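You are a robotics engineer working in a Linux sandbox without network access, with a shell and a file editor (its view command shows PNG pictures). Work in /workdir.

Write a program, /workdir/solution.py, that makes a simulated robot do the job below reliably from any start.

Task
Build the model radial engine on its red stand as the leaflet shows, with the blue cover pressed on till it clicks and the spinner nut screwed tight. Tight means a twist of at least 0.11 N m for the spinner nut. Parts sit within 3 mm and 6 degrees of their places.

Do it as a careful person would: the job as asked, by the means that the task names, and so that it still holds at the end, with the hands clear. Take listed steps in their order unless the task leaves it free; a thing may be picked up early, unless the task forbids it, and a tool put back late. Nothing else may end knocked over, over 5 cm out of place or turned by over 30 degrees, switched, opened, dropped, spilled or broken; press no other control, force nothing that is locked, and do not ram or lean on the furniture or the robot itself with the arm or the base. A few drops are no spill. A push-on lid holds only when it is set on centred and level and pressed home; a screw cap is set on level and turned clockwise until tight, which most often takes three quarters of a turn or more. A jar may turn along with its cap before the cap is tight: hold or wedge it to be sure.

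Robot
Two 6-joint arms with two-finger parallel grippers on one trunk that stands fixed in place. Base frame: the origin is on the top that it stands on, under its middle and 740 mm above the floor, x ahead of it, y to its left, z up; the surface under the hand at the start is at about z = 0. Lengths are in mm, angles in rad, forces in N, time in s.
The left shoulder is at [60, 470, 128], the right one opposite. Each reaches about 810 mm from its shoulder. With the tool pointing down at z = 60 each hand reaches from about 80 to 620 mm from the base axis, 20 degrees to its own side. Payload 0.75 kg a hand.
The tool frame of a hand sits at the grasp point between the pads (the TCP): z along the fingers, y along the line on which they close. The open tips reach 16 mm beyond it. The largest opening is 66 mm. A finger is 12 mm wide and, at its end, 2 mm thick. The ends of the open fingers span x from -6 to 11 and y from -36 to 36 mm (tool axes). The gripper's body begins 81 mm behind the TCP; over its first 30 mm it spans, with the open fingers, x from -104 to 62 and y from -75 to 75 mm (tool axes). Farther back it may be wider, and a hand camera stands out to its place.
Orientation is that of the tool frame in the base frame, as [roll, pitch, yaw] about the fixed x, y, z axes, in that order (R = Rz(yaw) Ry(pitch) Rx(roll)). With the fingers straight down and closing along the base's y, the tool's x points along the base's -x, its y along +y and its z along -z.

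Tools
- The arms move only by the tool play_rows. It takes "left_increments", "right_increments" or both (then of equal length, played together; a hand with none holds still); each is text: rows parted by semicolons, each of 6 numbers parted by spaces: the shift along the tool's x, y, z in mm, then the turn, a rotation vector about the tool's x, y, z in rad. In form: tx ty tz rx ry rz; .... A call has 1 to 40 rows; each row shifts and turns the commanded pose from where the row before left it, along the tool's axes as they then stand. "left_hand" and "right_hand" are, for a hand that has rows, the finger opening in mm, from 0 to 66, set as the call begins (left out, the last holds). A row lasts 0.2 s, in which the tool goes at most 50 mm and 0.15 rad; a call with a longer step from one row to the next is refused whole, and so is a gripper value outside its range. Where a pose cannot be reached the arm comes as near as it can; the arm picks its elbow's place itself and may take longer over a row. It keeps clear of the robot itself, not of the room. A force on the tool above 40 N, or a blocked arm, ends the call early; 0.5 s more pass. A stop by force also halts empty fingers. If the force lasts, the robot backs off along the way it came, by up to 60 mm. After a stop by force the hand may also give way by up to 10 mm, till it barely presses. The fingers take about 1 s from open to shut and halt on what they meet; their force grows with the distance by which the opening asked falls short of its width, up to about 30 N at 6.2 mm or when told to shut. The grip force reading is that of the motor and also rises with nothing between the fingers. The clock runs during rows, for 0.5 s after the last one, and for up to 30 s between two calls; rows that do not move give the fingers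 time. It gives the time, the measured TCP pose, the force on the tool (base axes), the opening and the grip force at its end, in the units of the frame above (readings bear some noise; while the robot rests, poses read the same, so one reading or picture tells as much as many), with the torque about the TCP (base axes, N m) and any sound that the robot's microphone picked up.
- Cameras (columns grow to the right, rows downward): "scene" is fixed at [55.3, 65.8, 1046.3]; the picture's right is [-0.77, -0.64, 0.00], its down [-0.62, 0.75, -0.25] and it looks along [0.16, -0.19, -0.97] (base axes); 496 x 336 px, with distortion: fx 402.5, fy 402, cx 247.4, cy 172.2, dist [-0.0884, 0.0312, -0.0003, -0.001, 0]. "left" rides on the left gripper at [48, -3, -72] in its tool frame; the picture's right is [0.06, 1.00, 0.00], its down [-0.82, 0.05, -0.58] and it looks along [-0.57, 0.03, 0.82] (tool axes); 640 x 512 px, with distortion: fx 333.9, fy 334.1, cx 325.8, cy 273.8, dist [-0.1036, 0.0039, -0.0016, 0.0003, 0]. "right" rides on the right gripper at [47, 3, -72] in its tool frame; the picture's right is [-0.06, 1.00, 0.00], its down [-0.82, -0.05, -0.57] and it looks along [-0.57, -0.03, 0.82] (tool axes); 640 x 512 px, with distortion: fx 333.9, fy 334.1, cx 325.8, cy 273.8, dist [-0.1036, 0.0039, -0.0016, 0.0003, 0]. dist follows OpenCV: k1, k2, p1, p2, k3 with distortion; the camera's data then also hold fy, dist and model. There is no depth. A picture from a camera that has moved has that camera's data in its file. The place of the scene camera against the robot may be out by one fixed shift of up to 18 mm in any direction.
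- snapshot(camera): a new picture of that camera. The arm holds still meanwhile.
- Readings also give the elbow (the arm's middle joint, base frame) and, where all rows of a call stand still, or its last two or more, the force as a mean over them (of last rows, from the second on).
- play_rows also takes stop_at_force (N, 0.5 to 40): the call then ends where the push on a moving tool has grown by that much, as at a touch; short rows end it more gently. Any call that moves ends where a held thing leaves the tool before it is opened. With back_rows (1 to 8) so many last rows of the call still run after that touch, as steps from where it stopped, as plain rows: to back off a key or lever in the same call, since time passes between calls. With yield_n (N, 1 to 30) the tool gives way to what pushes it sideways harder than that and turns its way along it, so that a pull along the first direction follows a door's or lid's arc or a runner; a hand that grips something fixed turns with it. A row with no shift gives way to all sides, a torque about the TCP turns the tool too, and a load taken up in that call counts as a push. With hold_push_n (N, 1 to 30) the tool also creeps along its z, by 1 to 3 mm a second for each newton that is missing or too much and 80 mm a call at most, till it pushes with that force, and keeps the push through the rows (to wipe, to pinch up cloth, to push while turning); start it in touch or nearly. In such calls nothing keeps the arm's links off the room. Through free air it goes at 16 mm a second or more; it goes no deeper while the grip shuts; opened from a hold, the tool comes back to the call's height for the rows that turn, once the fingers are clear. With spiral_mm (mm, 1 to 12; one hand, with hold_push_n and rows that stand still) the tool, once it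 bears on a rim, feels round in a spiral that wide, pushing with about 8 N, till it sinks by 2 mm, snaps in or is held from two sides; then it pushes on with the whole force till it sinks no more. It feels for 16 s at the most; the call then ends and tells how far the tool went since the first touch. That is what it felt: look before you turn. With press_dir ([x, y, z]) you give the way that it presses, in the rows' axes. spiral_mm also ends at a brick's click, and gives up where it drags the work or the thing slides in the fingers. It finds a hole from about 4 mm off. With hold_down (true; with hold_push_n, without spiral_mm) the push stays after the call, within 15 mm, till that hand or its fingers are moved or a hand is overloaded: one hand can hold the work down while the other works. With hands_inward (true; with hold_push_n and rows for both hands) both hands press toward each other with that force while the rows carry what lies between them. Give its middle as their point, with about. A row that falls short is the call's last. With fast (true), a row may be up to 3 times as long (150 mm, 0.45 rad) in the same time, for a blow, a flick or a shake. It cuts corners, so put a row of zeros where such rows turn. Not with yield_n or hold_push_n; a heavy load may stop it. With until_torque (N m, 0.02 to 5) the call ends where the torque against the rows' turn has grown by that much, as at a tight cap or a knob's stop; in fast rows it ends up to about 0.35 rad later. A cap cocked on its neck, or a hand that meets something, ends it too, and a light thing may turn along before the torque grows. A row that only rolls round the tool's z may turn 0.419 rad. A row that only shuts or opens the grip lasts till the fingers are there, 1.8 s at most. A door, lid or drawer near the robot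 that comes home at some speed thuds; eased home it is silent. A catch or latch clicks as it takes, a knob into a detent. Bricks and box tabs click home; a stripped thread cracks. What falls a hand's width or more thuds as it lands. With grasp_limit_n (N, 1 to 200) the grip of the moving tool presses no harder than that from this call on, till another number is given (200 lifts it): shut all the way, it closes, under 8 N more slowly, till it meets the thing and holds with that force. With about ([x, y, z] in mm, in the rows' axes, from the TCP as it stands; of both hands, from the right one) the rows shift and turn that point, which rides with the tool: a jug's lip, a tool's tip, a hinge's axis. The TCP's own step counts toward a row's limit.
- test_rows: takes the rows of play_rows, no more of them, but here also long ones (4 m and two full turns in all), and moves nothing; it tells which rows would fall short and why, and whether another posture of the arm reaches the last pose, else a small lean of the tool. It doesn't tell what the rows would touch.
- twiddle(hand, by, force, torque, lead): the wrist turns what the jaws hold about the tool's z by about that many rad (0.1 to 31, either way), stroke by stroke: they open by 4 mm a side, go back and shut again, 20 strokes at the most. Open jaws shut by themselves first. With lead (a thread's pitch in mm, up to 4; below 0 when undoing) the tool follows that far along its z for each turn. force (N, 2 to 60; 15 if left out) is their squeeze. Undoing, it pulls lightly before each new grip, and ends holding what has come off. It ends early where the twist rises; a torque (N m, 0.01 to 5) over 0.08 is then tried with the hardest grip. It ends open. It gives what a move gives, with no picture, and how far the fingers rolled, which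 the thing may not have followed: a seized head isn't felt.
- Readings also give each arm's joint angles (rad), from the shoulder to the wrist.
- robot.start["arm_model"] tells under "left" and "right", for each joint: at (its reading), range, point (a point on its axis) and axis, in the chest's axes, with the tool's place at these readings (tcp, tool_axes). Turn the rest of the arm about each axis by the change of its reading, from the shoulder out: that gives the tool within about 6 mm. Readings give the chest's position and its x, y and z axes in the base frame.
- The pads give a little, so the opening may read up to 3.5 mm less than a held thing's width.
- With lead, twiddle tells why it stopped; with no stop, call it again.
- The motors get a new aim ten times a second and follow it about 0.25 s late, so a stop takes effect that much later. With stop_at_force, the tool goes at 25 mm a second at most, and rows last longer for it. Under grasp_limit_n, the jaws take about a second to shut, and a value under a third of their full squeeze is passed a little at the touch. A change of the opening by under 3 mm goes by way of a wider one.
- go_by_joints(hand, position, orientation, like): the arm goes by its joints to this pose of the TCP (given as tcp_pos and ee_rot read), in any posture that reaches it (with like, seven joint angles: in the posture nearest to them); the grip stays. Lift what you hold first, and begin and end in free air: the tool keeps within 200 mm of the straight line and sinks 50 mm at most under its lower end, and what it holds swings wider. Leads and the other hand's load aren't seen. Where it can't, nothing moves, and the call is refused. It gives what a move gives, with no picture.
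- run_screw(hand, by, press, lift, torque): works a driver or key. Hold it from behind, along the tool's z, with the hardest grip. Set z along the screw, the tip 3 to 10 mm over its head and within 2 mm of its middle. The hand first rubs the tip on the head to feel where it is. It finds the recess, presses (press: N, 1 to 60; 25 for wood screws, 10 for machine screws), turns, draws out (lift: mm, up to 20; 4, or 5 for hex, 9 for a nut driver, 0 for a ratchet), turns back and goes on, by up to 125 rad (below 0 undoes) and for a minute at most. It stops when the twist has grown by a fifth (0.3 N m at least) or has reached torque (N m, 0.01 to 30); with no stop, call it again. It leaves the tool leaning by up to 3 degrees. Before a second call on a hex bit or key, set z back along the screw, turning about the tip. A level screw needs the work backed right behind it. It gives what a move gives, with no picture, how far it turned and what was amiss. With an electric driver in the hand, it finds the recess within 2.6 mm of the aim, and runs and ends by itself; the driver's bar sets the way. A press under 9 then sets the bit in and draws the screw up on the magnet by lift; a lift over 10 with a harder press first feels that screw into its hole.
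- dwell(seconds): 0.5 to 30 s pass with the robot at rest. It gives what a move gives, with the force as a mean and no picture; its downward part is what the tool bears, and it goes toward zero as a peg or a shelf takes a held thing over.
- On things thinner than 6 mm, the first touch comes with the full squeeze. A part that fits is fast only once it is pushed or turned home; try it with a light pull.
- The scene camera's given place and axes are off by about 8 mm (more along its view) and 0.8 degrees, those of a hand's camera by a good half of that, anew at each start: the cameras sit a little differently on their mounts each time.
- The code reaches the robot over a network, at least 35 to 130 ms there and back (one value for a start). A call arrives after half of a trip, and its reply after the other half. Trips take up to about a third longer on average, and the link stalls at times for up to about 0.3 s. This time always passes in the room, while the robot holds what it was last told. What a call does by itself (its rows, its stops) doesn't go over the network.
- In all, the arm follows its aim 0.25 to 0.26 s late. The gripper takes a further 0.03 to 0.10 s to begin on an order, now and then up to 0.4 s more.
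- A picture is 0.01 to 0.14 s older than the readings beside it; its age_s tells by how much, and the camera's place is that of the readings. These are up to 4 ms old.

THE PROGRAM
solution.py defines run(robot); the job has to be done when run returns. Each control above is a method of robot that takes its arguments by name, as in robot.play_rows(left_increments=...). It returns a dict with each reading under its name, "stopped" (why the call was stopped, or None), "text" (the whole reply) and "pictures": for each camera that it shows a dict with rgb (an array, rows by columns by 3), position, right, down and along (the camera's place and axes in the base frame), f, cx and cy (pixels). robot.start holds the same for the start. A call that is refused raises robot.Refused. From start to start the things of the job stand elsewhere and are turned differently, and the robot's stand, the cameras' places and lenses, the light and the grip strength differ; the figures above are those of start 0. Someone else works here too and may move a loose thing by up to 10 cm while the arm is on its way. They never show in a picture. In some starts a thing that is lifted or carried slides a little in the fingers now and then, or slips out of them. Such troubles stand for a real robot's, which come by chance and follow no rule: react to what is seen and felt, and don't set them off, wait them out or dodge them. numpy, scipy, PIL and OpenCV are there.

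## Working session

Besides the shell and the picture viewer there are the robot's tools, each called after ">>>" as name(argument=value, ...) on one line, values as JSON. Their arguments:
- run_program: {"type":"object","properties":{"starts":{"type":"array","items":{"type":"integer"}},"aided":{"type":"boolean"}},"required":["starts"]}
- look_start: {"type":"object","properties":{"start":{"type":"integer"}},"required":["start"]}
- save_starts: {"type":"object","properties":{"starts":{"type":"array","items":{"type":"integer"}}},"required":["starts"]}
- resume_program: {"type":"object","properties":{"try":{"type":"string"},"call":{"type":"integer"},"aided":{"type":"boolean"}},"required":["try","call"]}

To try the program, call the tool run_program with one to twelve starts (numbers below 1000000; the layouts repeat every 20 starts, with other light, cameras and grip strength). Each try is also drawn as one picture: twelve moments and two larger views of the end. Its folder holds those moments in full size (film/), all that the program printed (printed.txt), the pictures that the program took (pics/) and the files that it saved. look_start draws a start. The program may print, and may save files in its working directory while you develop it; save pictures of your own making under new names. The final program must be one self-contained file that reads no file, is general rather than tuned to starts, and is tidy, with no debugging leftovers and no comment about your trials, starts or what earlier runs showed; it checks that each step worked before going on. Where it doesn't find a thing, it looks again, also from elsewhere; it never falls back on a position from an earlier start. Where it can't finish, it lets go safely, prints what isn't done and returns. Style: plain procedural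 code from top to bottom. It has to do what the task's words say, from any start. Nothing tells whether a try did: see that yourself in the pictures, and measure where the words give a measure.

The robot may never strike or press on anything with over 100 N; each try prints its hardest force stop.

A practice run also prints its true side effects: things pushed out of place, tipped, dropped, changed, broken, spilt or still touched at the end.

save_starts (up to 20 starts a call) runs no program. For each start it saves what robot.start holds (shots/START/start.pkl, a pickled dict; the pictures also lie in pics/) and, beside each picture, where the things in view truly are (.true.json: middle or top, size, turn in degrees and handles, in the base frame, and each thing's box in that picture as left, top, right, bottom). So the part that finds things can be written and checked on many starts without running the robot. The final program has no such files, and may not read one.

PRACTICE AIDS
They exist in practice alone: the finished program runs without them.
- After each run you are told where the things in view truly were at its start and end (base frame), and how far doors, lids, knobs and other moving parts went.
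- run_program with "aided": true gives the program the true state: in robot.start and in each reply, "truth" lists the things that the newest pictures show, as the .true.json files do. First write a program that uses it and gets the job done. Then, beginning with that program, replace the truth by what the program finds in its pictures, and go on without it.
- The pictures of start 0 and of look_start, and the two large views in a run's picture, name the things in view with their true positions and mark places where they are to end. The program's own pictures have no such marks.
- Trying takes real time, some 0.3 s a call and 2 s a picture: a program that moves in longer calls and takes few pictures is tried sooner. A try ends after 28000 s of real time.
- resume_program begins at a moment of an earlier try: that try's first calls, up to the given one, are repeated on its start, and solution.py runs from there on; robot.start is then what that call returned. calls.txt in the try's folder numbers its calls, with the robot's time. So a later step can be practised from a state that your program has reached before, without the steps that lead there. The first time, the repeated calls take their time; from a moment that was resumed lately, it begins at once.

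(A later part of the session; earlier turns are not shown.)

```bash
cd /workdir/src; cat 10_math.py 15_shapes.py 20_motion.py
```

```text
from itertools import product
from types import SimpleNamespace as Bag

import cv2
import numpy as np
from scipy.ndimage import map_coordinates
from scipy.optimize import least_squares
from scipy.spatial import ConvexHull
from scipy.spatial.transform import Rotation

DEG = np.pi / 180
UP = np.array([0., 0., 1.])
S = Bag()
RANDOM = np.random.default_rng(0)


class Trouble(Exception):
    """A step did not work out."""


# ---------------------------------------------------------------- poses (4 x 4, mm)

def pose(R=np.eye(3), p=(0, 0, 0)):
    T = np.zeros(np.broadcast_shapes(np.shape(R)[:-2], np.shape(p)[:-1]) + (4, 4))
    T[..., :3, :3], T[..., :3, 3], T[..., 3, 3] = R, p, 1
    return T


def shift(x=0., y=0., z=0.):
    return pose(p=(x, y, z))


def turn(x=0., y=0., z=0.):
    return pose(cv2.Rodrigues(np.array([x, y, z], float))[0])


def inv(T):
    R = np.swapaxes(T[..., :3, :3], -1, -2)
    return pose(R, -(R @ T[..., :3, 3:])[..., 0])


def rotvec(R):
    return Rotation.from_matrix(R[..., :3, :3]).as_rotvec()


def apply(T, X):
    """Points moved by one pose, or a row of points for each of many poses."""
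    return np.asarray(X, float) @ np.swapaxes(T[..., :3, :3], -1, -2) + (T[:3, 3] if T.ndim == 2 else T[..., None, :3, 3])


def nudged(T, d):
    """T shifted by d[:3] and turned about its own origin by d[3:], both in outer axes."""
    return pose(Rotation.from_rotvec(d[..., 3:]).as_matrix() @ T[..., :3, :3], T[..., :3, 3] + d[..., :3])


def difference(A, B):
    """The d with nudged(B, d) = A."""
    return np.concatenate([(A - B)[..., :3, 3], rotvec(A @ inv(B))], -1)


def norm(v):
    return np.linalg.norm(v, axis=-1)


def unit(v):
    return v / np.maximum(norm(v), 1e-9)[..., None]


def wrap(a, period=2 * np.pi):
    return (a + period / 2) % period - period / 2


def heading(T):
    return np.arctan2(T[..., 1, 0], T[..., 0, 0])


def tilt(T):
    return np.arccos(np.clip(T[..., 2, 2], -1, 1))


def circle(radius, z, n=24):
    a = np.arange(n) * 2 * np.pi / n
    return np.c_[radius * np.cos(a), radius * np.sin(a), np.full(n, float(z))]


def upright(yaw=0., lean=0.):
    """Tool pointing down with its camera looking towards yaw; lean > 0 makes the view steeper."""
    return turn(z=yaw) @ turn(y=np.pi + lean)


# ---------------------------------------------------------------- arm kinematics

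SHOULDER = np.array([60., 470., 128.])
UPPER, CRANK, FOREARM, TOOL = 300., 59.5, 300., 199.75
LOWEST = np.array([-2.95, -1.7, .42, -2.9, .25, -2.95])
HIGHEST = np.array([2.95, 1.15, 2.9, 2.9, 2.13, 2.95])


def hinge(angle, i, j):
    R = np.zeros(np.shape(angle) + (3, 3)) + np.eye(3)
    R[..., i, i] = R[..., j, j] = np.cos(angle)
    R[..., j, i], R[..., i, j] = np.sin(angle), -np.sin(angle)
    return R


def forward(arm, q):
    """Tool pose in the base frame for one set of joint angles or for many."""
    q = np.moveaxis(np.asarray(q, float), -1, 0)
    R = hinge(q[0], 0, 1) @ hinge(q[1], 2, 0)
    p = arm.shoulder + R @ [CRANK, 0, UPPER]
    R = R @ hinge(q[2], 2, 0)
    p = p + R[..., 2] * FOREARM
    R = R @ hinge(q[3], 0, 1) @ hinge(q[4], 2, 0) @ hinge(q[5], 0, 1)
    return pose(R, p + R[..., 2] * TOOL)


def inverse(arm, T):
    """Joint angles for tool poses in the base frame; a stretched arm where they are too far."""
    x, y, z = np.moveaxis(T[..., :3, 3] - T[..., :3, 2] * TOOL - arm.shoulder, -1, 0)
    upper, crank = np.hypot(UPPER, CRANK), np.arctan2(CRANK, UPPER)
    bend = np.arccos(np.clip((x * x + y * y + z * z - upper ** 2 - FOREARM ** 2) / (2 * upper * FOREARM), -1, 1))
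    waist, elbow = np.arctan2(y, x), bend + crank
    lift = np.arctan2(np.hypot(x, y), z) - crank - np.arctan2(FOREARM * np.sin(bend), upper + FOREARM * np.cos(bend))
    M = np.swapaxes(hinge(waist, 0, 1) @ hinge(lift + elbow, 2, 0), -1, -2) @ T[..., :3, :3]
    return np.stack([waist, lift, elbow, np.arctan2(M[..., 1, 2], M[..., 0, 2]),
                     np.arccos(np.clip(M[..., 2, 2], -1, 1)), np.arctan2(M[..., 2, 1], -M[..., 2, 0])], -1)


def stretch(q):
    """Horizontal distance from shoulder to wrist, in metres."""
    q = np.asarray(q)
    return (UPPER * np.sin(q[..., 1]) + CRANK * np.cos(q[..., 1])
            + FOREARM * np.sin(q[..., 1] + q[..., 2])) / 1000


def joint_errors(arm, q):
    """What the true joint angles have beyond their readings."""
    return arm.zero + arm.drift + np.multiply.outer(stretch(q) - .45, [0, arm.flex, 0, 0, 0, 0])


def tool_at(arm, q=None):
    """True tool pose in the work frame, whose origin lies under the middle of the stand."""
    q = arm.q if q is None else np.asarray(q)
    return arm.base @ forward(arm, q + joint_errors(arm, q))


def joints_for(arm, T):
    q = inverse(arm, inv(arm.base) @ T)
    return q - joint_errors(arm, q - arm.zero)


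def in_range(q):
    return np.all((q >= LOWEST) & (q <= HIGHEST), -1)


# ---------------------------------------------------------------- shapes

SECTOR = 2 * np.pi / 7
SHAFT_TOP = 135.
FAR = 14.


def solid(corners, triangles, distance, paint, T=np.eye(4)):
    """A piece of a shape: its mesh, wound outwards, its signed distance and its colour."""
    return Bag(corners=apply(T, corners), triangles=np.array(triangles), paint=paint,
               distance=lambda X: distance(apply(inv(T), X)))


def hull(corners, paint, T=np.eye(4)):
    corners = np.array(corners, float)
    convex = ConvexHull(corners)
    planes, triangles = convex.equations, convex.simplices
    a, b, c = corners[triangles.T]
    inwards = np.sum(np.cross(b - a, c - a) * planes[:, :3], 1) < 0
    triangles = np.where(inwards[:, None], triangles[:, ::-1], triangles)
    return solid(corners, triangles, lambda X: (X @ planes[:, :3].T + planes[:, 3]).max(-1), paint, T)


def prism(outline, low, high, paint, T=np.eye(4)):
    return hull([(x, y, z) for x, y, *_ in outline for z in (low, high)], paint, T)


def box(xs, ys, zs, paint, T=np.eye(4)):
    return prism([(x, y) for x in xs for y in ys], *zs, paint, T)


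def lathe(profile, paint, T=np.eye(4)):
    """A body turned about z; its profile of (r, z) runs anticlockwise."""
    a = np.array(profile, float)
    b = np.roll(a, -1, 0)
    n = int(np.clip(12 * np.sqrt(a[:, 0].max()), 16, 80))
    i, j = [m.ravel() for m in np.mgrid[:len(a), :n]]
    quads = np.c_[i * n + j, i * n + (j + 1) % n, (i + 1) % len(a) * n + (j + 1) % n, (i + 1) % len(a) * n + j]

    def distance(X):
        p = np.stack([np.hypot(X[..., 0], X[..., 1]) + 1e-6, X[..., 2]], -1)
        nearest, inside = np.inf, False
        for c, d in zip(a, b - a):
            e = p - c
            if c[0] or d[0]:
                nearest = np.minimum(nearest, norm(e - np.clip(e @ d / (d @ d), 0, 1)[..., None] * d))
            inside = inside ^ (((e[..., 1] >= 0) != (e[..., 1] >= d[1])) & ((e[..., 0] * d[1] - e[..., 1] * d[0]) * d[1] < 0))
        return np.where(inside, -nearest, nearest)

    return solid(np.vstack([circle(r, z, n) for r, z in a]), np.vstack([quads[:, :3], quads[:, [0, 2, 3]]]), distance, paint, T)


def tube(inner, outer, low, high, paint, T=np.eye(4)):
    return lathe([(inner, low), (outer, low), (outer, high), (inner, high)], paint, T)


def rod(a, b, radius, paint):
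    d = np.array(b, float) - a
    return tube(0, radius, 0, norm(d), paint, shift(*a) @ turn(z=np.arctan2(d[1], d[0])) @ turn(y=np.arccos(unit(d)[2])))


def spread(weights, count):
    """count indices, spread evenly over the weights, and how far into its own weight each one lies."""
    total = np.cumsum(weights)
    at = (np.arange(count) + .5) * total[-1] / count
    index = np.searchsorted(total, at)
    return index, (total[index] - at) / weights[index]


def skin_and_edges(piece, density):
    """Points on the faces (point, normal) and on the edges (point, direction, both faces' normals)."""
    a, b, c = piece.corners[piece.triangles.T]
    area = norm(np.cross(b - a, c - a)) / 2
    normals, real = unit(np.cross(b - a, c - a)), np.nonzero(area > 1e-6)[0]
    i, u = spread(area, int(area.sum() * density) + 8)
    u, v = np.sqrt(u)[:, None], (np.arange(len(i)) * .618034 % 1)[:, None]
    skin = np.stack([a[i] + u * ((1 - v) * (b - a)[i] + v * (c - a)[i]), normals[i]], 1)
    owner = {(t[k], t[k - 1]): f for f, t in zip(real, piece.triangles[real].tolist()) for k in range(3)}
    m, n, f, g = np.array([(m, n, f, owner[n, m]) for (m, n), f in owner.items()
                           if m < n and (n, m) in owner and normals[f] @ normals[owner[n, m]] < .9999]).T
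    d = piece.corners[n] - piece.corners[m]
    i, u = spread(norm(d), int(norm(d).sum() * np.sqrt(density)) + 8)
    return skin, np.stack([piece.corners[m[i]] + u[:, None] * d[i], unit(d[i]), normals[f[i]], normals[g[i]]], 1)


def shape(pieces, density=.6, headings=1, **facts):
    """Pieces joined: points on the faces and edges that lie bare, and a grid of signed distances."""
    corners = np.vstack([p.corners for p in pieces])
    low = np.floor(corners.min(0) - FAR)
    field = np.full(np.int32(corners.max(0) + FAR + 2 - low), FAR, np.float32)
    for p in pieces:
        cells = tuple(slice(int(a), int(b)) for a, b in zip(p.corners.min(0) - FAR - low, p.corners.max(0) + FAR + 1 - low))
        field[cells] = np.minimum(field[cells], p.distance(np.moveaxis(np.mgrid[cells], 0, -1) + low))

    skins, edges, paints = [], [], []
    for piece in pieces:
        def bare(X):
            return np.min([p.distance(X) for p in pieces if p is not piece] + [np.ones(len(X))], 0) > .02

        skin, edge = skin_and_edges(piece, density)
        X, _, a, b = np.moveaxis(edge, 1, 0)
        X, aside = X + .1 * unit(a + b), .3 * unit(a - b) * (np.sum(a * b, 1) < .9)[:, None]
        skins.append(skin[bare(skin[:, 0] + .3 * skin[:, 1])])
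        edges.append(edge[bare(X + aside) & bare(X - aside)])
        paints += [piece.paint] * len(skins[-1])
    skin, normals = np.moveaxis(np.vstack(skins), 1, 0)
    return Bag(field=field, low=low, skin=skin, normals=normals, paints=np.array(paints), edges=np.vstack(edges),
               corners=corners[ConvexHull(corners).vertices], radius=norm(corners).max(), middle=(corners.min(0) + corners.max(0)) / 2,
               headings=headings, **facts)


def distance_to(kind, X):
    """Signed distance from points in a shape's own frame to that shape, FAR at the most."""
    return map_coordinates(kind.field, np.moveaxis(X - kind.low, -1, 0), order=1, cval=FAR)


def cylinder_pieces():
    pieces = [box((-28.6, -24.4), (-8, 8), (-9, 8.8), 'steel'), box((-24.6, -17.9), (-5.1, 5.1), (-9, 8.8), 'steel'),
              tube(0, 11.5, -18.1, 10.6, 'black', turn(y=np.pi / 2)), box((10.6, 22.4), (-12.2, 12.2), (-12, 11.6), 'steel')]
    for s in (-1, 1):
        pieces += [box((18.9, 28), (4 * s, 10.5 * s), (5.6, 16), 'black'), rod((-17.7, 3 * s, 13.4), (21, 7.5 * s, 15), .8, 'steel')]
    return pieces


def crankcase_pieces():
    pieces = [lathe([(0, 11), (70, 11), (70, 20), (67, 23), (0, 23)], 'red'), tube(0, 33, 43, 48, 'steel'), tube(0, 20, 23, 43, 'black'),
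              prism(circle(24.3 / np.cos(SECTOR / 2), 0, 7), 47, 67, 'steel', turn(z=SECTOR / 2)),
              tube(0, 5, 66, 106, 'steel'), tube(0, 3, 105, SHAFT_TOP, 'steel')]
    for k in range(7):
        pieces.append(prism([(24, 9), (31.9, 9), (29.8, 14.4), (26.9, 19.3), (22, 13.1)], 47, 67, 'steel', turn(z=k * SECTOR)))
        pieces += [box((30, 32.5), (6 * s, 9.2 * s), (47, 67), 'steel', turn(z=k * SECTOR)) for s in (-1, 1)]
    for k in (.5, 2.5, 4.5, 5.5):
        pieces += [box((43, 63), (-4, 4), (22, 33), 'black', turn(z=k * SECTOR)), box((43, 50), (-4, 4), (22, 44), 'black', turn(z=k * SECTOR))]
    return pieces


def propeller_pieces():
    stations = [(10, 5.6, 4.8, 35), (22, 6.3, 4.3, 35), (36, 9.2, 3.4, 30), (52, 11.6, 2.8, 24), (72, 12.8, 2.3, 19),
                (98, 11.6, 1.8, 14), (115, 8.9, 1.5, 12), (127, 5.5, 1.1, 11), (135, 1, .5, 10)]
    sections = [apply(shift(x, 0, 6) @ turn(x=pitch * DEG) @ turn(y=np.pi / 2), circle(1, 0, 12) * [thick, wide, 0])
                for x, wide, thick, pitch in stations]
    return [tube(3.6, 12.9, 0, 12, 'wood')] + [hull(np.vstack(pair), 'wood', turn(z=a)) for pair in zip(sections, sections[1:]) for a in (0, np.pi)]


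def make_kinds():
    """The kit. Round parts have their origin in the middle of their underside."""
    level, flipped = [np.eye(4)], [turn(x=np.pi)]
    on_side = [turn(z=a * DEG) @ turn(y=np.pi / 2) for a in range(0, 360, 30)]
    rolls = [[turn(z=a) @ turn(x=roll * DEG) for a in (0, np.pi)] for roll in (0, 90, -90, 180)]
    cover = [(5.3, 0), (31.9, 0), (31.9, 6.8), (15.9, 7), (15.9, 18.6), (14.9, 19.6), (5.3, 19.6)]
    housing = [(5.2, 0), (16.4, 0), (16.1, 5), (15, 10), (12.8, 14.5), (10.1, 18), (5.2, 18)]
    nut = [(0, 0), (12.8, 0), (12.8, 10.2), (11.3, 10.2), (10.8, 13), (9.2, 17.5), (5.5, 21.8), (2, 23.7), (0, 24)]
    kinds = Bag(
        fingertips=shape([hull((FINGER[:2].reshape(-1, 3) + [0, 33, 0]) * [1, side, 1], 'black') for side in (-1, 1)], name='fingertips'),
        crankcase=shape(crankcase_pieces(), .4, name='crankcase'),
        exhaust=shape([lathe(circle(5, 0, 20)[:, :2] + [56.5, 5], 'copper')], .3, name='exhaust ring', lies=level, odd_lies=[]),
        cylinder=shape(cylinder_pieces(), name='finned cylinder', headings=12, lies=sum(rolls[:3], []),
                       odd_lies=rolls[3] + [turn(z=a * DEG) @ turn(y=-np.pi / 2) for a in range(0, 360, 30)]),
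        cover=shape([lathe(cover, 'blue')], name='blue cover', lies=level, odd_lies=flipped),
        ignition=shape([tube(16.9, 22.4, 0, 9.5, 'brass')], name='ignition ring', lies=level, odd_lies=[]),
        housing=shape([lathe(housing, 'steel')], name='gear housing', lies=level, odd_lies=flipped + on_side),
        propeller=shape(propeller_pieces(), .3, name='wooden propeller', headings=45, lies=level, odd_lies=[]),
        spacer=shape([tube(3.9, 11.4, 0, 8, 'black')], name='hub spacer', lies=level, odd_lies=on_side[:6]),
        nut=shape([lathe(nut, 'brass')], name='spinner nut', lies=level, odd_lies=on_side))
    kinds.housing.paints[np.abs(kinds.housing.normals[:, 2]) < .9] = 'shiny'
    return kinds


FINGERTIP, PADS = np.array([3.1, 0, 16]), np.array([3., 0, 10])
FINGER = np.array([[(x, y, z) for x in xs for y in ys] for xs, ys, z in (
    ((-1.9, 8.1), (.2, 1.8), 16), ((-9.3, 13.5), (1.8, 11.4), -9), ((-24, 24), (4, 28), -50), ((-30, 30), (5, 40), -81))], float)


def make_hand():
    """Points on a finger, and on the gripper's body and the wrist, in tool axes."""
    tip, root = hull(FINGER[:2].reshape(-1, 3), ''), hull(FINGER[1:].reshape(-1, 3), '')
    finger = [skin_and_edges(piece, density)[which][:, 0]
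              for piece, which, density in ((tip, 0, .1), (tip, 1, .3), (root, 0, .012), (root, 1, .02))]
    body = [box((-45, 30), (-75, 75), (-111, -81), ''), box((30, 64), (-22, 22), (-110, -68), ''),
            box((-120, -45), (-32, 32), (-145, -92), ''), box((-45, 45), (-40, 40), (-240, -111), '')]
    return np.vstack(finger), np.vstack([points[:, 0] for piece in body for points in skin_and_edges(piece, .004)])


# ---------------------------------------------------------------- moving

OPEN = 66.
STIFFNESS = np.array([43, 265, 227, 10, 37, 10]) * 1e3  # N mm a radian


def call(control, **args):
    reply = getattr(S.robot, control)(**args)
    take_readings(reply)
    return reply


def read_pose(reply, name):
    return pose(Rotation.from_euler('xyz', reply[name + '_ee_rot']).as_matrix(), reply[name + '_tcp_pos'])


def take_readings(reply):
    for arm in S.arms:
        if arm.name + '_tcp_pos' in reply:
            arm.q = inverse(arm, read_pose(reply, arm.name))
            arm.width = reply[arm.name + '_grip_width']
            arm.twist = reply[arm.name + '_ft_torque'][2]
            arm.squeeze = reply[arm.name + '_finger_force']  # DBG
    if any(sound in str(reply.get('heard')) for sound in ('snap', 'click')):
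        S.clicks += 1


def friction_band(arm, q):
    """Reading minus command at which each joint starts to move up (row 0) or down (row 1)."""
    load = stretch(q)
    return arm.band + 1e-3 * np.array([[-2.5, -11 + 30 * load, -3, -3, -3.5, -4],
                                       [2.5, 8 + 62 * load, 17, 3, 3.5, 4]])


def lag_for(arm, q, motion):
    """The lag of joints that move by motion; the middle of the band for those that hardly do."""
    low, high = friction_band(arm, q)
    return (low + high) / 2 - np.clip(motion / 1.2e-3, -1, 1) * (high - low) / 2


def learn_friction(arm, way):
    """After a slow move in free air each joint that went up or down lags by the edge of its band."""
    band, lag = friction_band(arm, arm.q), arm.q - arm.aim
    for row, sign in enumerate((1, -1)):
        surprise = np.clip(lag - band[row], -.008, .008)
        arm.band[row] += .35 * surprise * ((way == sign) | (surprise * sign < 0))
    arm.band += np.outer([-.5, .5], np.maximum(.002 - np.diff(friction_band(arm, arm.q), axis=0)[0], 0))


def as_text(rows):
    return '; '.join(' '.join('%.5f' % v for v in row) for row in rows)


def went_through(arm, reply, aim):
    """Note the command that a move has left. False if the robot cut the move short."""
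    cut = reply['stopped'] or any('out of reach' in key for key in reply)
    arm.aim = arm.q.copy() if cut else aim
    arm.aim_known = arm.aim_known and not cut
    if arm.load and (arm.width < arm.load.gap - 7 or 'left the tool' in str(reply['stopped'])):
        thing, arm.load = arm.load, None
        thing.pose = tool_at(arm) @ thing.in_hand
        lose(thing)
        raise Trouble('the %s slipped out of the fingers' % thing.kind.name)
    return not cut


def play(arm, aims, grip=None, rest=0, **options):
    """Command the joint angles in aims, a row each."""
    if not len(aims):
        aims, rest = [arm.aim], rest - 1
    aims = np.array(list(aims) + [aims[-1]] * rest)
    for first in range(0, len(aims), 40):
        part = aims[first:first + 40]
        T = forward(arm, np.vstack([arm.aim, part]))
        steps = [inv(a) @ b for a, b in zip(T, T[1:])]
        args = {arm.name + '_increments': as_text(np.r_[s[:3, 3], rotvec(s)] for s in steps)}
        if grip is not None and first == 0:
            args[arm.name + '_hand'] = arm.grip = float(np.clip(grip, 0, OPEN))
        if not went_through(arm, call('play_rows', **args, **options), part[-1]):
            return False
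    return True


def steer(arm, aim):
    """In free air: command joint angles absolutely, which is more exact than rows are."""
    aim = np.clip(aim, LOWEST - .08, HIGHEST + .06)
    T = forward(arm, aim)
    like = np.insert(aim * [-arm.side, 1, 1, -arm.side, 1, -arm.side], 2, 0)
    try:
        reply = call('go_by_joints', hand=arm.name, position=T[:3, 3].tolist(), like=like.tolist(),
                     orientation=Rotation.from_matrix(T[:3, :3]).as_euler('xyz').tolist())
    except S.robot.Refused:
        dbg('REFUSED', __import__('sys').exc_info()[1])  # DBG
        return play(arm, between(arm, arm.aim, aim), rest=1)
    arm.aim_known = True
    return went_through(arm, reply, aim)


def between(arm, a, b, step=36., swing=.125):
    """Joint angles from a to b, close enough together to be a row each."""
    for n in range(1, 200):
        path = np.linspace(a, b, n + 1)
        T = forward(arm, path)
        if (norm(np.diff(T[:, :3, 3], axis=0)).max() <= step
                and norm(rotvec(np.swapaxes(T[:-1], 1, 2) @ T[1:])).max() <= swing):
            return list(path[1:])


def follow(arm, path, grip=None, rest=0, **options):
    """Go through joint angles, leading each joint by its friction."""
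    ahead = np.diff(np.vstack([arm.q, path]), axis=0)
    ahead = ahead + np.vstack([ahead[1:], ahead[-1:]])
    aims = []
    for q, motion in zip(path, ahead):
        aims += between(arm, aims[-1] if aims else arm.aim, q - lag_for(arm, q, motion), 49, .148)
    return play(arm, aims, grip, rest, **options)


def glide(arm, T, step=10., grip=None, rest=1, free=True):
    """Move the tool along a straight line, step mm a row."""
    start, before = tool_at(arm), arm.q
    d = difference(T, start)
    n = int(max(norm(d[:3]) / step, norm(d[3:]) / .08)) + 1
    path = [joints_for(arm, nudged(start, d * (i + 1) / n)) for i in range(n)]
    path = np.clip(path, LOWEST - [.08, .08, .12, .08, .1, .08], HIGHEST + .05)
    done = follow(arm, path, grip, rest)
    if done and free and n > 2:
        last = path[-1] - path[-3]
        learn_friction(arm, np.sign(last) * (np.abs(last) > .005) * ((arm.q - before) * np.sign(last) > .005))
    return done


def jacobian(arm, point=(0, 0, 0)):
    """How a point of the tool shifts and turns with each joint."""
    T = tool_at(arm, arm.q + np.vstack([np.zeros(6), 1e-5 * np.eye(6)])) @ shift(*point)
    return np.array([difference(moved, T[0]) for moved in T[1:]]).T * 1e5


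def inch(arm, motion):
    """In free air: move some joints a little, and take the pull off the others so that they stay."""
    before, way = arm.q, np.sign(motion)
    lead, lag = lag_for(arm, before, way), arm.q - arm.aim
    lead = np.where((lag - lead) * way < 0, np.clip(lag, lead - .006, lead + .006), lead)
    done = steer(arm, before + motion - lead)
    if done:
        learn_friction(arm, way * ((arm.q - before) * way > .003))
    return done


def relax(arm):
    """Take the pull off all joints."""
    play(arm, between(arm, arm.aim, arm.q - lag_for(arm, arm.q, 0)), rest=1)


def settle(arm, T, across, along, angle, point=FINGERTIP, tries=4):
    """Bring a point of the tool to where T puts it, with as few of the large joints as will do."""
    scale = np.r_[1, 1, .5, 25, 25, 25]
    for _ in range(tries):
        miss = difference(T @ shift(*point), tool_at(arm) @ shift(*point))
        if norm(miss[:2]) < across and abs(miss[2]) < along and norm(miss[3:]) < angle:
            return
        J = jacobian(arm, point)
        miss[2] *= abs(miss[2]) > .8 * along
        for joints in ([3, 4, 5], [1, 3, 4, 5], [0, 1, 3, 4, 5], [1, 2, 3, 4, 5], range(6)):
            motion = np.zeros(6)
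            motion[joints] = np.linalg.lstsq((J * scale[:, None])[:, joints], miss * scale, rcond=None)[0]
            left = miss - J @ motion
            if norm(left[:2]) < .6 * across and abs(left[2]) < .6 * along and norm(left[3:]) < .8 * angle:
                break
        if not inch(arm, np.clip(motion, -.12, .12) * (np.abs(motion) > .0012)):
            return
    dbg('   unsettled', difference(T @ shift(*point), tool_at(arm) @ shift(*point)) / [1, 1, 1, DEG, DEG, DEG])  # DBG


def line_up(arm, point, target, across):
    """Turn the wrist till the shoulder alone would swing a point of the tool through target.
    The wrist's joints move in small jerks, so each is tried until it lands well and then left alone."""
    for attempt in range(14):
        J = jacobian(arm, point)[:3, [1, 3, 4]]
        wrist = np.linalg.solve(J, target - apply(tool_at(arm), point))[1:]
        off = np.abs(wrist) * norm(J[:2, 1:].T) > across * (1 + attempt / 14)
        if not off.any() and attempt:
            break
        inch(arm, np.r_[0, 0, 0, np.clip(wrist, -.04, .04) * off, 0])
    dbg('   lined up', attempt, wrist * norm(J[:2, 1:].T))  # DBG


def swing(arm, point, depth):
    """Lower a point of the tool, or raise it, by the shoulder alone; the other joints stay stuck."""
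    path = arm.q + np.outer(np.linspace(0, 1, int(abs(depth) / 2.5) + 2)[1:], [0, -depth / jacobian(arm, point)[2, 1], 0, 0, 0, 0])
    return follow(arm, path, rest=2)


def plunge(arm, T, point=(0, 0, 0), step=2.5):
    """A short way down or up to T by the shoulder, while the wrist keeps a point of the tool on its line."""
    joints, motion = [1, 3, 4, 5], np.zeros(6)
    miss = difference(T @ shift(*point), tool_at(arm) @ shift(*point))
    motion[joints] = np.linalg.solve(jacobian(arm, point)[[0, 1, 2, 5]][:, joints], miss[[0, 1, 2, 5]])
    return follow(arm, arm.q + np.outer(np.linspace(0, 1, int(abs(miss[2]) / step) + 2)[1:], np.clip(motion, -.1, .1)), rest=2)


def set_grip(arm, width, rest=3, **options):
    play(arm, [], width, rest, **options)


def bear_down(arm, force, point=(0, 0, 0), rest=2):
    """Press a point of the tool down with about this many newtons, by the shoulder; the other joints only stand firm."""
    torque = jacobian(arm, point)[2] * -force
    aim = arm.q - lag_for(arm, arm.q, np.array([0, .01, 0, 0, 0, 0]) * (force > 0)) + torque / STIFFNESS * [0, 1, 1, 1, 1, 0]
    return play(arm, np.linspace(arm.aim, aim, 3)[1:], rest=rest)
```

```bash
cd /workdir/src; cat 25_world.py 30_camera.py 40_fit.py
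```

```text
# ---------------------------------------------------------------- keeping clear

MAT = 11.
BOARD = np.array([[-178., -280.], [102., 280.]])
LEAFLET_FOOT, LEAFLET_SPAN, LEAFLET_LEAN = 118., 225., 26 * DEG
POLE_RADIUS = 48.


def off_board(X):
    """Signed distance from the board's outline."""
    d = np.abs(X[..., :2] - BOARD.mean(0)) - np.diff(BOARD, axis=0)[0] / 2
    return norm(np.maximum(d, 0)) + np.minimum(d.max(-1), 0)


def above_ground(X):
    out, up = off_board(X), X[..., 2] - MAT
    return np.minimum(X[..., 2], np.where((out > 0) & (up > 0), np.hypot(out, up), np.maximum(out, up)))


def off_furniture(X, stand):
    """Distance from the leaflet behind the board, the robot's pole and the arms' bases."""
    x, y, z = np.moveaxis(X, -1, 0)
    leaflet = np.maximum((LEAFLET_FOOT - x) * np.cos(LEAFLET_LEAN) + z * np.sin(LEAFLET_LEAN), np.abs(y) - LEAFLET_SPAN)
    pole = np.hypot(x + stand[0], y + stand[1]) - POLE_RADIUS + np.clip(z - 50, 0, 12)
    r = np.hypot(x + stand[0] - SHOULDER[0], np.abs(y + stand[1]) - SHOULDER[1])
    return np.minimum.reduce([leaflet, pole, np.maximum(r - 102, z - 20), np.maximum(r - 62, z - 175)])


def off_things(X, but=()):
    """Distance from points to the nearest thing that isn't in a hand."""
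    d = np.full(X.shape[:-1], FAR)
    for thing in S.things:
        if thing.pose is not None and not thing.held and not any(thing is other for other in but):
            near = norm(X - thing.pose[:3, 3]) < thing.kind.radius + FAR
            if near.any():
                d[near] = np.minimum(d[near], distance_to(thing.kind, apply(inv(thing.pose), X[near])))
    return d


def on_stand(thing):
    return norm(thing.pose[:2, 3] - S.engine.pose[:2, 3]) < STAND_RADIUS


def fingers(width):
    one = S.finger + [0, width / 2, 0]
    return np.vstack([one, one * [1, -1, 1]])


def clearance(arm, T, width, load=None, but=()):
    """Least distance of the hand and its load from everything, for each tool pose in T. The ground counts as nearer, for its pegs."""
    points = [fingers(width), S.body]
    if load:
        points.append(apply(load.in_hand, load.kind.skin[::len(load.kind.skin) // 300 + 1]))
    X = apply(T, np.vstack(points))
    height = above_ground(X)
    return np.minimum.reduce([height, 3 + height / 4, off_furniture(X, arm.stand), off_things(X, but)]).min(-1)


def within_reach(arm, T, q):
    return in_range(q) & (q[..., 2] > .6) & (np.abs(q[..., 5]) < 2.75) & ((T[..., 1, 3] + arm.stand[1]) * arm.side > -190)


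def free_way(arm, a, b, width, care):
    """Whether the hand stays clear between two postures; near them it may be as close to things as it is there."""
    T = tool_at(arm, [a] + between(arm, a, b, 12, .1))
    ends = clearance(arm, T[[0, -1]], width, arm.load)
    moved = np.r_[0, np.cumsum(norm(np.diff(apply(T, [(0, 0, 16), (-80, 0, -90)]), axis=0)).max(1))]
    margin = np.minimum(12 * care, np.minimum(ends[0] + .2 * care * moved, ends[1] + .2 * care * (moved[-1] - moved)) - 1.5)
    return all(np.all(clearance(arm, T[k::4], width, arm.load) >= margin[k::4]) for k in range(min(4, len(T))))


def outlets(arm, q, width, care):
    """A posture, and the roomy ones that it leads to by raising the arm, drawing it in or swinging it aside."""
    steps = np.array([(0, -.05, 0), (0, -.11, 0), (0, -.2, 0), (0, -.35, 0), (0, -.25, .2), (0, -.5, .35), (0, -.75, .5),
                      (0, -.1, -.25), (.15, -.15, 0), (-.15, -.15, 0)])
    return [q] + [p for p in q + np.c_[steps, 0 * steps] if np.all(p[1:3] > LOWEST[1:3]) and p[2] < HIGHEST[2]
                  and clearance(arm, tool_at(arm, p), width, arm.load) > 10 * care and free_way(arm, q, p, width, care)]


def route(arm, goal, width):
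    """Postures on a free way to goal; None if there is none."""
    if free_way(arm, arm.q, goal, width, 1):
        return [arm.q, goal]
    for care in (1, .4):
        ways = [[arm.q, a, b, goal] for b, a in product(outlets(arm, goal, width, care), outlets(arm, arm.q, width, care))]
        for way in sorted(ways, key=lambda way: norm(np.diff(way, axis=0)[:, :3]).sum()):
            if free_way(arm, way[1], way[2], width, care):
                return way
    return None


def travel(arm, goal, grip=None):
    """Go through free air to the joint angles of goal."""
    for _ in range(3):
        if not arm.aim_known:
            inch(arm, np.zeros(6))
        stops = route(arm, goal, arm.width if grip is None else max(grip, arm.width))
        if stops is None:
            raise Trouble('no free way for the %s hand' % arm.name)
        pace = (22., .1) if arm.load else (36., .125)
        path = [q for a, b in zip(stops, stops[1:]) if np.any(a != b) for q in between(arm, a, b, *pace)]
        if follow(arm, path or [goal], grip, 1):
            return
    raise Trouble('the %s arm was stopped on its way' % arm.name)


# ---------------------------------------------------------------- pictures and the mat's grid

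GRID = np.array([2., 0.])
STAND_RADIUS, STAND_TOP = 70., 23.


def camera_pose(picture):
    u, _, vt = np.linalg.svd(np.array([picture['right'], picture['down'], picture['along']], float).T)
    return pose(u @ vt, picture['position'])


def project(pic, X, camera=None):
    Y = apply(inv(pic.camera if camera is None else camera), X)
    depth = np.maximum(Y[..., 2], 1e-3)
    x, y = Y[..., 0] / depth, Y[..., 1] / depth
    k1, k2, p1, p2 = pic.dist[:4]
    r2 = np.minimum(x * x + y * y, 3.)
    g = 1 + k1 * r2 + k2 * r2 * r2
    xy = np.stack([x * g + 2 * p1 * x * y + p2 * (r2 + 2 * x * x), y * g + p1 * (r2 + 2 * y * y) + 2 * p2 * x * y], -1)
    return np.clip(xy * np.diag(pic.K)[:2] + pic.K[:2, 2], -5e3, 5e3)


def rays(pic, uv):
    xy = cv2.undistortPointsIter(np.float64(uv).reshape(-1, 1, 2), pic.K, pic.dist, None, None, (3, 20, 1e-7))
    return np.c_[xy.reshape(-1, 2), np.ones(len(xy))]


def sample(image, uv, outside=0):
    """Values of an image at pixel positions of any shape."""
    flat = np.float32(uv).reshape(-1, 2)
    padded = np.pad(flat, ((0, 256 - len(flat) % 256), (0, 0))).reshape(-1, 256, 2)
    values = cv2.remap(image, padded, None, cv2.INTER_LINEAR, borderValue=(outside,) * 4)
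    return values.reshape((-1,) + image.shape[2:])[:len(flat)].reshape(uv.shape[:-1] + image.shape[2:])


def green(pic):
    """Mask of the mat's colour."""
    r, g, b = cv2.split(cv2.GaussianBlur(np.float32(pic.rgb), (0, 0), 1.5) + 4)
    return np.float32((g > 1.22 * r) & (g > 1.04 * b) & (b > .55 * g) & (g > 16))


def grid_lines(pic):
    """Rays to points on the mat's lines, and the normals of the planes through camera and line."""
    G = cv2.GaussianBlur(np.log(pic.rgb @ np.float32([.4, .35, .25]) + 8), (0, 0), 1.1)
    gx, gy = cv2.Sobel(G, -1, 1, 0, scale=1 / 8), cv2.Sobel(G, -1, 0, 1, scale=1 / 8)
    xx, xy, yy = [cv2.GaussianBlur(cv2.Sobel(G, -1, a, b, scale=1 / 4), (0, 0), .6) for a, b in ((2, 0), (1, 1), (0, 2))]
    spread = np.hypot((xx - yy) / 2, xy)
    ridge = spread - (xx + yy) / 2
    a = .5 * np.arctan2(-2 * xy, yy - xx)
    nx, ny = np.cos(a), np.sin(a)
    t = (gx * nx + gy * ny) / np.maximum(ridge, 1e-6)
    ok = (cv2.erode(green(pic), np.ones((7, 7))) > 0) & (np.abs(t) < .55) & (ridge > 0) & (spread > .33 * ridge)
    if ok.sum() < 300:
        return None
    ok &= ridge > max(np.percentile(ridge[ok], 45), .004)
    v, u = [i[::ok.sum() // 3500 + 1] for i in np.nonzero(ok)]
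    if len(u) < 150:
        return None
    c2, s2 = [cv2.GaussianBlur(m * spread * (ridge > 0), (0, 0), 2.2)[v, u] for m in (yy - xx, -2 * xy)]
    a = .5 * np.arctan2(s2, c2)
    uv = np.c_[u + (t * nx)[v, u], v + (t * ny)[v, u]]
    r = rays(pic, uv)
    return r, unit(np.cross(r, rays(pic, uv + np.c_[-np.sin(a), np.cos(a)])))


def lock_on_grid(r, axis, camera, span):
    """Fit the camera so that each ray meets a line of the 10 mm grid, from a small patch outwards."""
    index, height = np.arange(len(r)), camera[2, 3] - MAT
    D = r @ camera[:3, :3].T
    G = D[:, :2] / -D[:, 2:]
    away = norm(G - G[np.argmin(norm(G - np.median(G, 0)))]) * height
    patch = max(np.percentile(away, 20), 25)
    near = np.exp(-(away / patch) ** 2)
    heights = height + np.arange(-span, span + .1)
    Z = np.array([np.exp(.2j * np.pi * np.outer(heights, G[axis == a, a])) @ near[axis == a] for a in (0, 1)])
    best = np.argmax(np.abs(Z).sum(0))
    first = T = pose(camera[:3, :3], np.r_[GRID - np.angle(Z[:, best]) * 5 / np.pi, heights[best] + MAT])
    for grow, soft in zip((.8, .8, 1, 1.2, 1.5, 2, 2.5, 3.5, 5, 9, 9, 9), (2, 1.5, 1.5, 1.5, 1.5, 1.2, 1.2, 1, .8, .6, .5, .4)):
        D = r @ T[:3, :3].T
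        depth = (MAT - T[2, 3]) / np.minimum(D[:, 2], -.05)
        V = D * depth[:, None]
        e = wrap(T[axis, 3] + V[index, axis] - GRID[axis], 10)
        A = np.eye(3)[axis]
        A[:, 2] = -V[index, axis] / V[:, 2]
        J = np.c_[A, np.cross(V, A)]
        blur = norm(A) * depth / 150
        W = np.exp(-(away / patch / grow) ** 2) / (1 + (e / soft / np.maximum(blur, .8)) ** 2) ** 2 / blur ** 2
        P = np.diag([.01, .01, .01, 1e4, 1e4, 1e4]) / grow ** 2
        H = (J.T * W) @ J + P
        T = nudged(T, -np.linalg.solve(H, (J.T * W) @ e + P @ difference(T, first)))
    T[:2, 3] += 10 * np.round((camera - T)[:2, 3] / 10)
    return Bag(camera=T, share=np.mean(np.abs(e) < np.clip(.5 * blur, .5, 1.2)), weight=H / .6 ** 2)


def camera_from_grid(pic, rough):
    """Camera pose from the mat's lines, but for whole squares; None where they don't tell it."""
    lines = grid_lines(pic)
    if lines is None:
        return None
    r, normals = lines
    T = pic.camera
    for soft in (.15, .1, .06, .05, .04, .04, 0) if rough else (0,):
        N = normals @ T[:3, :3].T
        along = (np.abs(N[:, 1]) < np.abs(N[:, 0])).astype(int)
        e = N[np.arange(len(N)), along]
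        if soft:
            J, W = np.cross(N, np.eye(3)[along]), 1 / (1 + (e / soft) ** 2) ** 2
            w = np.linalg.solve((J.T * W) @ J + .3 * np.eye(3), (J.T * W) @ e + .3 * difference(T, pic.camera)[3:])
            T = nudged(T, np.r_[0, 0, 0, -w])
    keep = (np.abs(e) < .17) & (r @ T[2, :3] < -.3)
    if min(np.sum(keep & (along == 0)), np.sum(keep & (along == 1))) < 80:
        return None
    best = None
    for w in [np.zeros(3)] + (list(np.r_[np.eye(3), -np.eye(3)] * .03) if rough else []):
        fit = lock_on_grid(r[keep], 1 - along[keep], nudged(T, np.r_[0, 0, 0, w]), 35 if rough else 4)
        best = fit if best is None or fit.share > best.share else best
        if best.share > .8:
            break
    return best if best.share > .62 else None


def squares_off(pic, camera, reach):
    """By how many mm, in whole squares, the mat lies off along x and y, and how plainly; below 0 if it fits nowhere."""
    x, y = np.mgrid[-211.25 - reach:140 + reach:2.5, -311.25 - reach:312 + reach:2.5]
    X = np.stack([x, y, np.full(x.shape, MAT)], -1)
    to, uv = camera[:3, 3] - X, project(pic, X, camera)
    votes = (sample(green(pic), uv) - .5) * (sample(pic.free, uv) > 0) * (unit(to)[..., 2] > .5)
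    behind_stand = np.minimum(norm(X[..., :2]), norm((X + to * (STAND_TOP - MAT - 2) / to[..., 2:])[..., :2])) < STAND_RADIUS
    cut = slice(int(reach / 2.5), -int(reach / 2.5))
    mat = ((off_board(X) < 0) & ~behind_stand)[cut, cut]
    score = cv2.matchTemplate(np.float32(votes), np.float32(mat), cv2.TM_CCORR)[::4, ::4]
    best = np.array(np.unravel_index(score.argmax(), score.shape))
    leads = np.array([np.diff(np.sort(score.max(axis))[-2:])[0] for axis in (1, 0)])
    squares = (best * 10. - reach) * (leads > 10)
    stray = np.sum((votes > 0) & (off_board(X - np.r_[squares, 0]) > 4)) / (np.sum(votes > 0) + 1)
    dbg('squares', squares, leads.round(), round(stray, 3))  # DBG
    return squares, leads * (stray < .008) - (stray >= .008)


def past_fingers(arm, width):
    """Mask of the pixels that the fingers leave free."""
    free = np.ones(arm.lens.size, np.uint8)
    for points in np.split(fingers(width), 2):
        points = points[apply(inv(arm.mount), points)[:, 2] > 8]
        cv2.fillConvexPoly(free, cv2.convexHull(np.int32(project(arm.lens, points, arm.mount))), 0)
    return cv2.erode(free, np.ones((7, 7)))


def snapshot(arm):
    """A picture of a hand's camera, placed by the arm's model."""
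    call('dwell', seconds=.5)
    picture = call('snapshot', camera=arm.name)['pictures'][arm.name]
    pic = Bag(rgb=np.uint8(picture['rgb']), K=arm.lens.K, dist=arm.lens.dist, q=arm.q, width=arm.width)
    place_by_model(arm, pic)
    keep(arm, pic)  # DBG
    return pic


def place_by_model(arm, pic):
    arm.drift = np.zeros(6)
    pic.camera, pic.mount, pic.free = tool_at(arm, pic.q) @ arm.mount, arm.mount, past_fingers(arm, pic.width)


def place_by_grid(arm, pic):
    """Correct a picture's camera pose by the grid, and with it the arm's model nearby."""
    fit = camera_from_grid(pic, False)
    if fit:
        d = difference(fit.camera, pic.camera)
        d = np.linalg.solve(fit.weight + np.diag(1 / np.array([1, 1, 1, .004, .004, .004]) ** 2), fit.weight @ d)
        pic.grid = np.r_[d[:3], d[3:] / DEG]  # DBG
        if norm(d[:3]) < 4.5 and norm(d[3:]) < 1.5 * DEG:
            pic.camera = nudged(pic.camera, d)
            arm.drift = np.clip(joints_for(arm, pic.camera @ inv(arm.mount)) - pic.q, -.06, .06)


def look(arm):
    pic = snapshot(arm)
    place_by_grid(arm, pic)
    develop(arm, pic)
    return pic


# ---------------------------------------------------------------- fitting shapes to pictures

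def in_the_open(kind, X, eye):
    """Which points this shape does not hide from the eye; all in the shape's frame."""
    steps = np.r_[1.2:8:.9, 8:min(2 * kind.radius, 110):1.8]
    return distance_to(kind, X[:, None] + unit(eye - X)[:, None] * steps[:, None]).min(1) > -.35


def outline(kind, eye, count):
    """Points on the edges that show from eye, and for each the way across it, square to the line of sight."""
    X, along, a, b = np.moveaxis(kind.edges, 1, 0)
    ray = unit(eye - X)
    fa, fb = np.sum(a * ray, 1), np.sum(b * ray, 1)
    across = np.cross(along, ray)
    crease = (np.sum(a * b, 1) < .8) & (np.minimum(fa, fb) > .12)
    i = np.nonzero(((fa * fb <= 0) | crease) & (norm(across) > .35))[0]
    i = i[np.linspace(0, len(i) - 1, min(len(i), int(1.5 * count))).astype(int)]
    i = i[in_the_open(kind, X[i], eye)]
    return X[i], unit(across[i]) * np.sign(np.sum(across[i] * (a + b)[i], 1))[:, None]


def unobstructed(pic, X, thing, among):
    """Which points lie in the picture, hidden neither by the fingers nor by other things."""
    eye = pic.camera[:3, 3]
    shown = sample(pic.free, project(pic, X)) > 0
    if thing.held:
        in_picture = sample(pic.names + 1, project(pic, X)) > 0
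        shown |= in_picture & (np.abs(apply(pic.mount @ inv(pic.camera), X)[:, 1]) < pic.width / 2 - .3)
    for other in among:
        if other is not thing and other.pose is not None:
            Y, e = apply(inv(other.pose), X), apply(inv(other.pose), eye)
            ray = unit(e - Y)
            t = np.maximum(-np.sum(Y * ray, 1), 0)
            i = np.nonzero(shown & (norm(Y + ray * t[:, None]) < other.kind.radius))[0]
            steps = np.maximum(t[i, None] + np.arange(-other.kind.radius, other.kind.radius, 2), 2)
            shown[i] = distance_to(other.kind, Y[i, None] + ray[i, None] * steps[..., None]).min(1, initial=FAR) > 0
    return shown


def edge_profiles(thing, T, pic, reach, count, among):
    """For points of the outline: how strong an edge the picture has at each half pixel across it."""
    eye = pic.camera[:3, 3]
    X, across = outline(thing.kind, apply(inv(T), eye), count)
    X, across = apply(T, X), across @ T[:3, :3].T
    shown = unobstructed(pic, X, thing, among)
    X, across = X[shown], across[shown]
    uv = project(pic, X)
    step = project(pic, X + .1 * across) - uv
    along = unit(project(pic, X + .1 * np.cross(across, unit(eye - X))) - uv)
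    normal = along[:, ::-1] * [1, -1]
    size = np.sum(step * normal, 1) * 10
    at = uv[:, None] + normal[:, None] * np.arange(-reach - 1, reach + 1.1, .5)[:, None]
    values = sum(sample(pic.tones, at + along[:, None] * side) for side in (-1.5, 0, 1.5)) / 3
    inside = np.all((at > 2) & (at < np.array(pic.free.shape[::-1]) - 3), -1)
    change = norm(values[:, 3:-1] - values[:, 1:-3]) * inside[:, 2:-2] / (values.mean((1, 2))[:, None] + 20)
    return X, across / np.maximum(np.abs(size), .01)[:, None], np.where((size < 0)[:, None], change[:, ::-1], change)


def edge_peaks(change):
    """Where each profile has its edges, to a fraction of a pixel, and how much each counts."""
    before, here, after = change[:, :-2], change[:, 1:-1], change[:, 2:]
    bulge = np.maximum(2 * here - before - after, 1e-6)
    places = (np.arange(here.shape[1]) - here.shape[1] // 2 + np.clip((after - before) / bulge / 2, -.5, .5)) / 2
    strength = np.maximum(here - .025, 0)
    return places, (here >= before) & (here > after), strength / (strength + .15) * here / (change.max(1, keepdims=True) + .02)


def fit_shape(thing, T, pictures, prior, stages=(7, 4, 2.5), count=260, among=None):
    """The pose near T at which the thing's outline lies on edges. prior(T) gives further residuals."""
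    for reach in stages:
        lines = [edge_profiles(thing, T, pic, np.ceil(reach), count, S.things if among is None else among) for pic in pictures]
        X, across, change = [np.concatenate(parts) for parts in zip(*lines)]
        if len(X) < 12:
            return Bag(pose=T, match=0., points=0, weight=np.zeros((6, 6)))
        places, peak, strength = edge_peaks(change)
        J = np.c_[across, np.cross(X - T[:3, 3], across)] / np.sum(across ** 2, 1)[:, None]
        r = prior(T)
        P = np.array([prior(nudged(T, d)) - r for d in np.eye(6) * 1e-4]).T * 1e4
        d = np.zeros(6)
        for width in np.geomspace(.5 * reach, max(.18 * reach, .6), 8):
            off = places - (J @ d)[:, None]
            pull = peak * strength * np.exp(-.5 * (off / width) ** 2)
            total = pull.sum(1)
            W = total / (total + .08) / (4 * width ** 2)
            H = (J.T * W) @ J + P.T @ P
            d += np.linalg.solve(H, (J.T * W) @ (np.sum(pull * off, 1) / (total + 1e-9)) - P.T @ (r + P @ d))
        T = nudged(T, d)
    return Bag(pose=T, match=np.mean(total / (total + .15)), points=len(X), weight=H)


def near(T, mm, degrees, axes=np.eye(4)):
    """A prior that ties a pose to T, within so much along and about the given axes."""
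    scale = np.r_[np.broadcast_to(mm, 3), np.broadcast_to(degrees, 3) * DEG]
    return lambda U: (difference(U, T).reshape(2, 3) @ axes[:3, :3]).ravel() / scale
```

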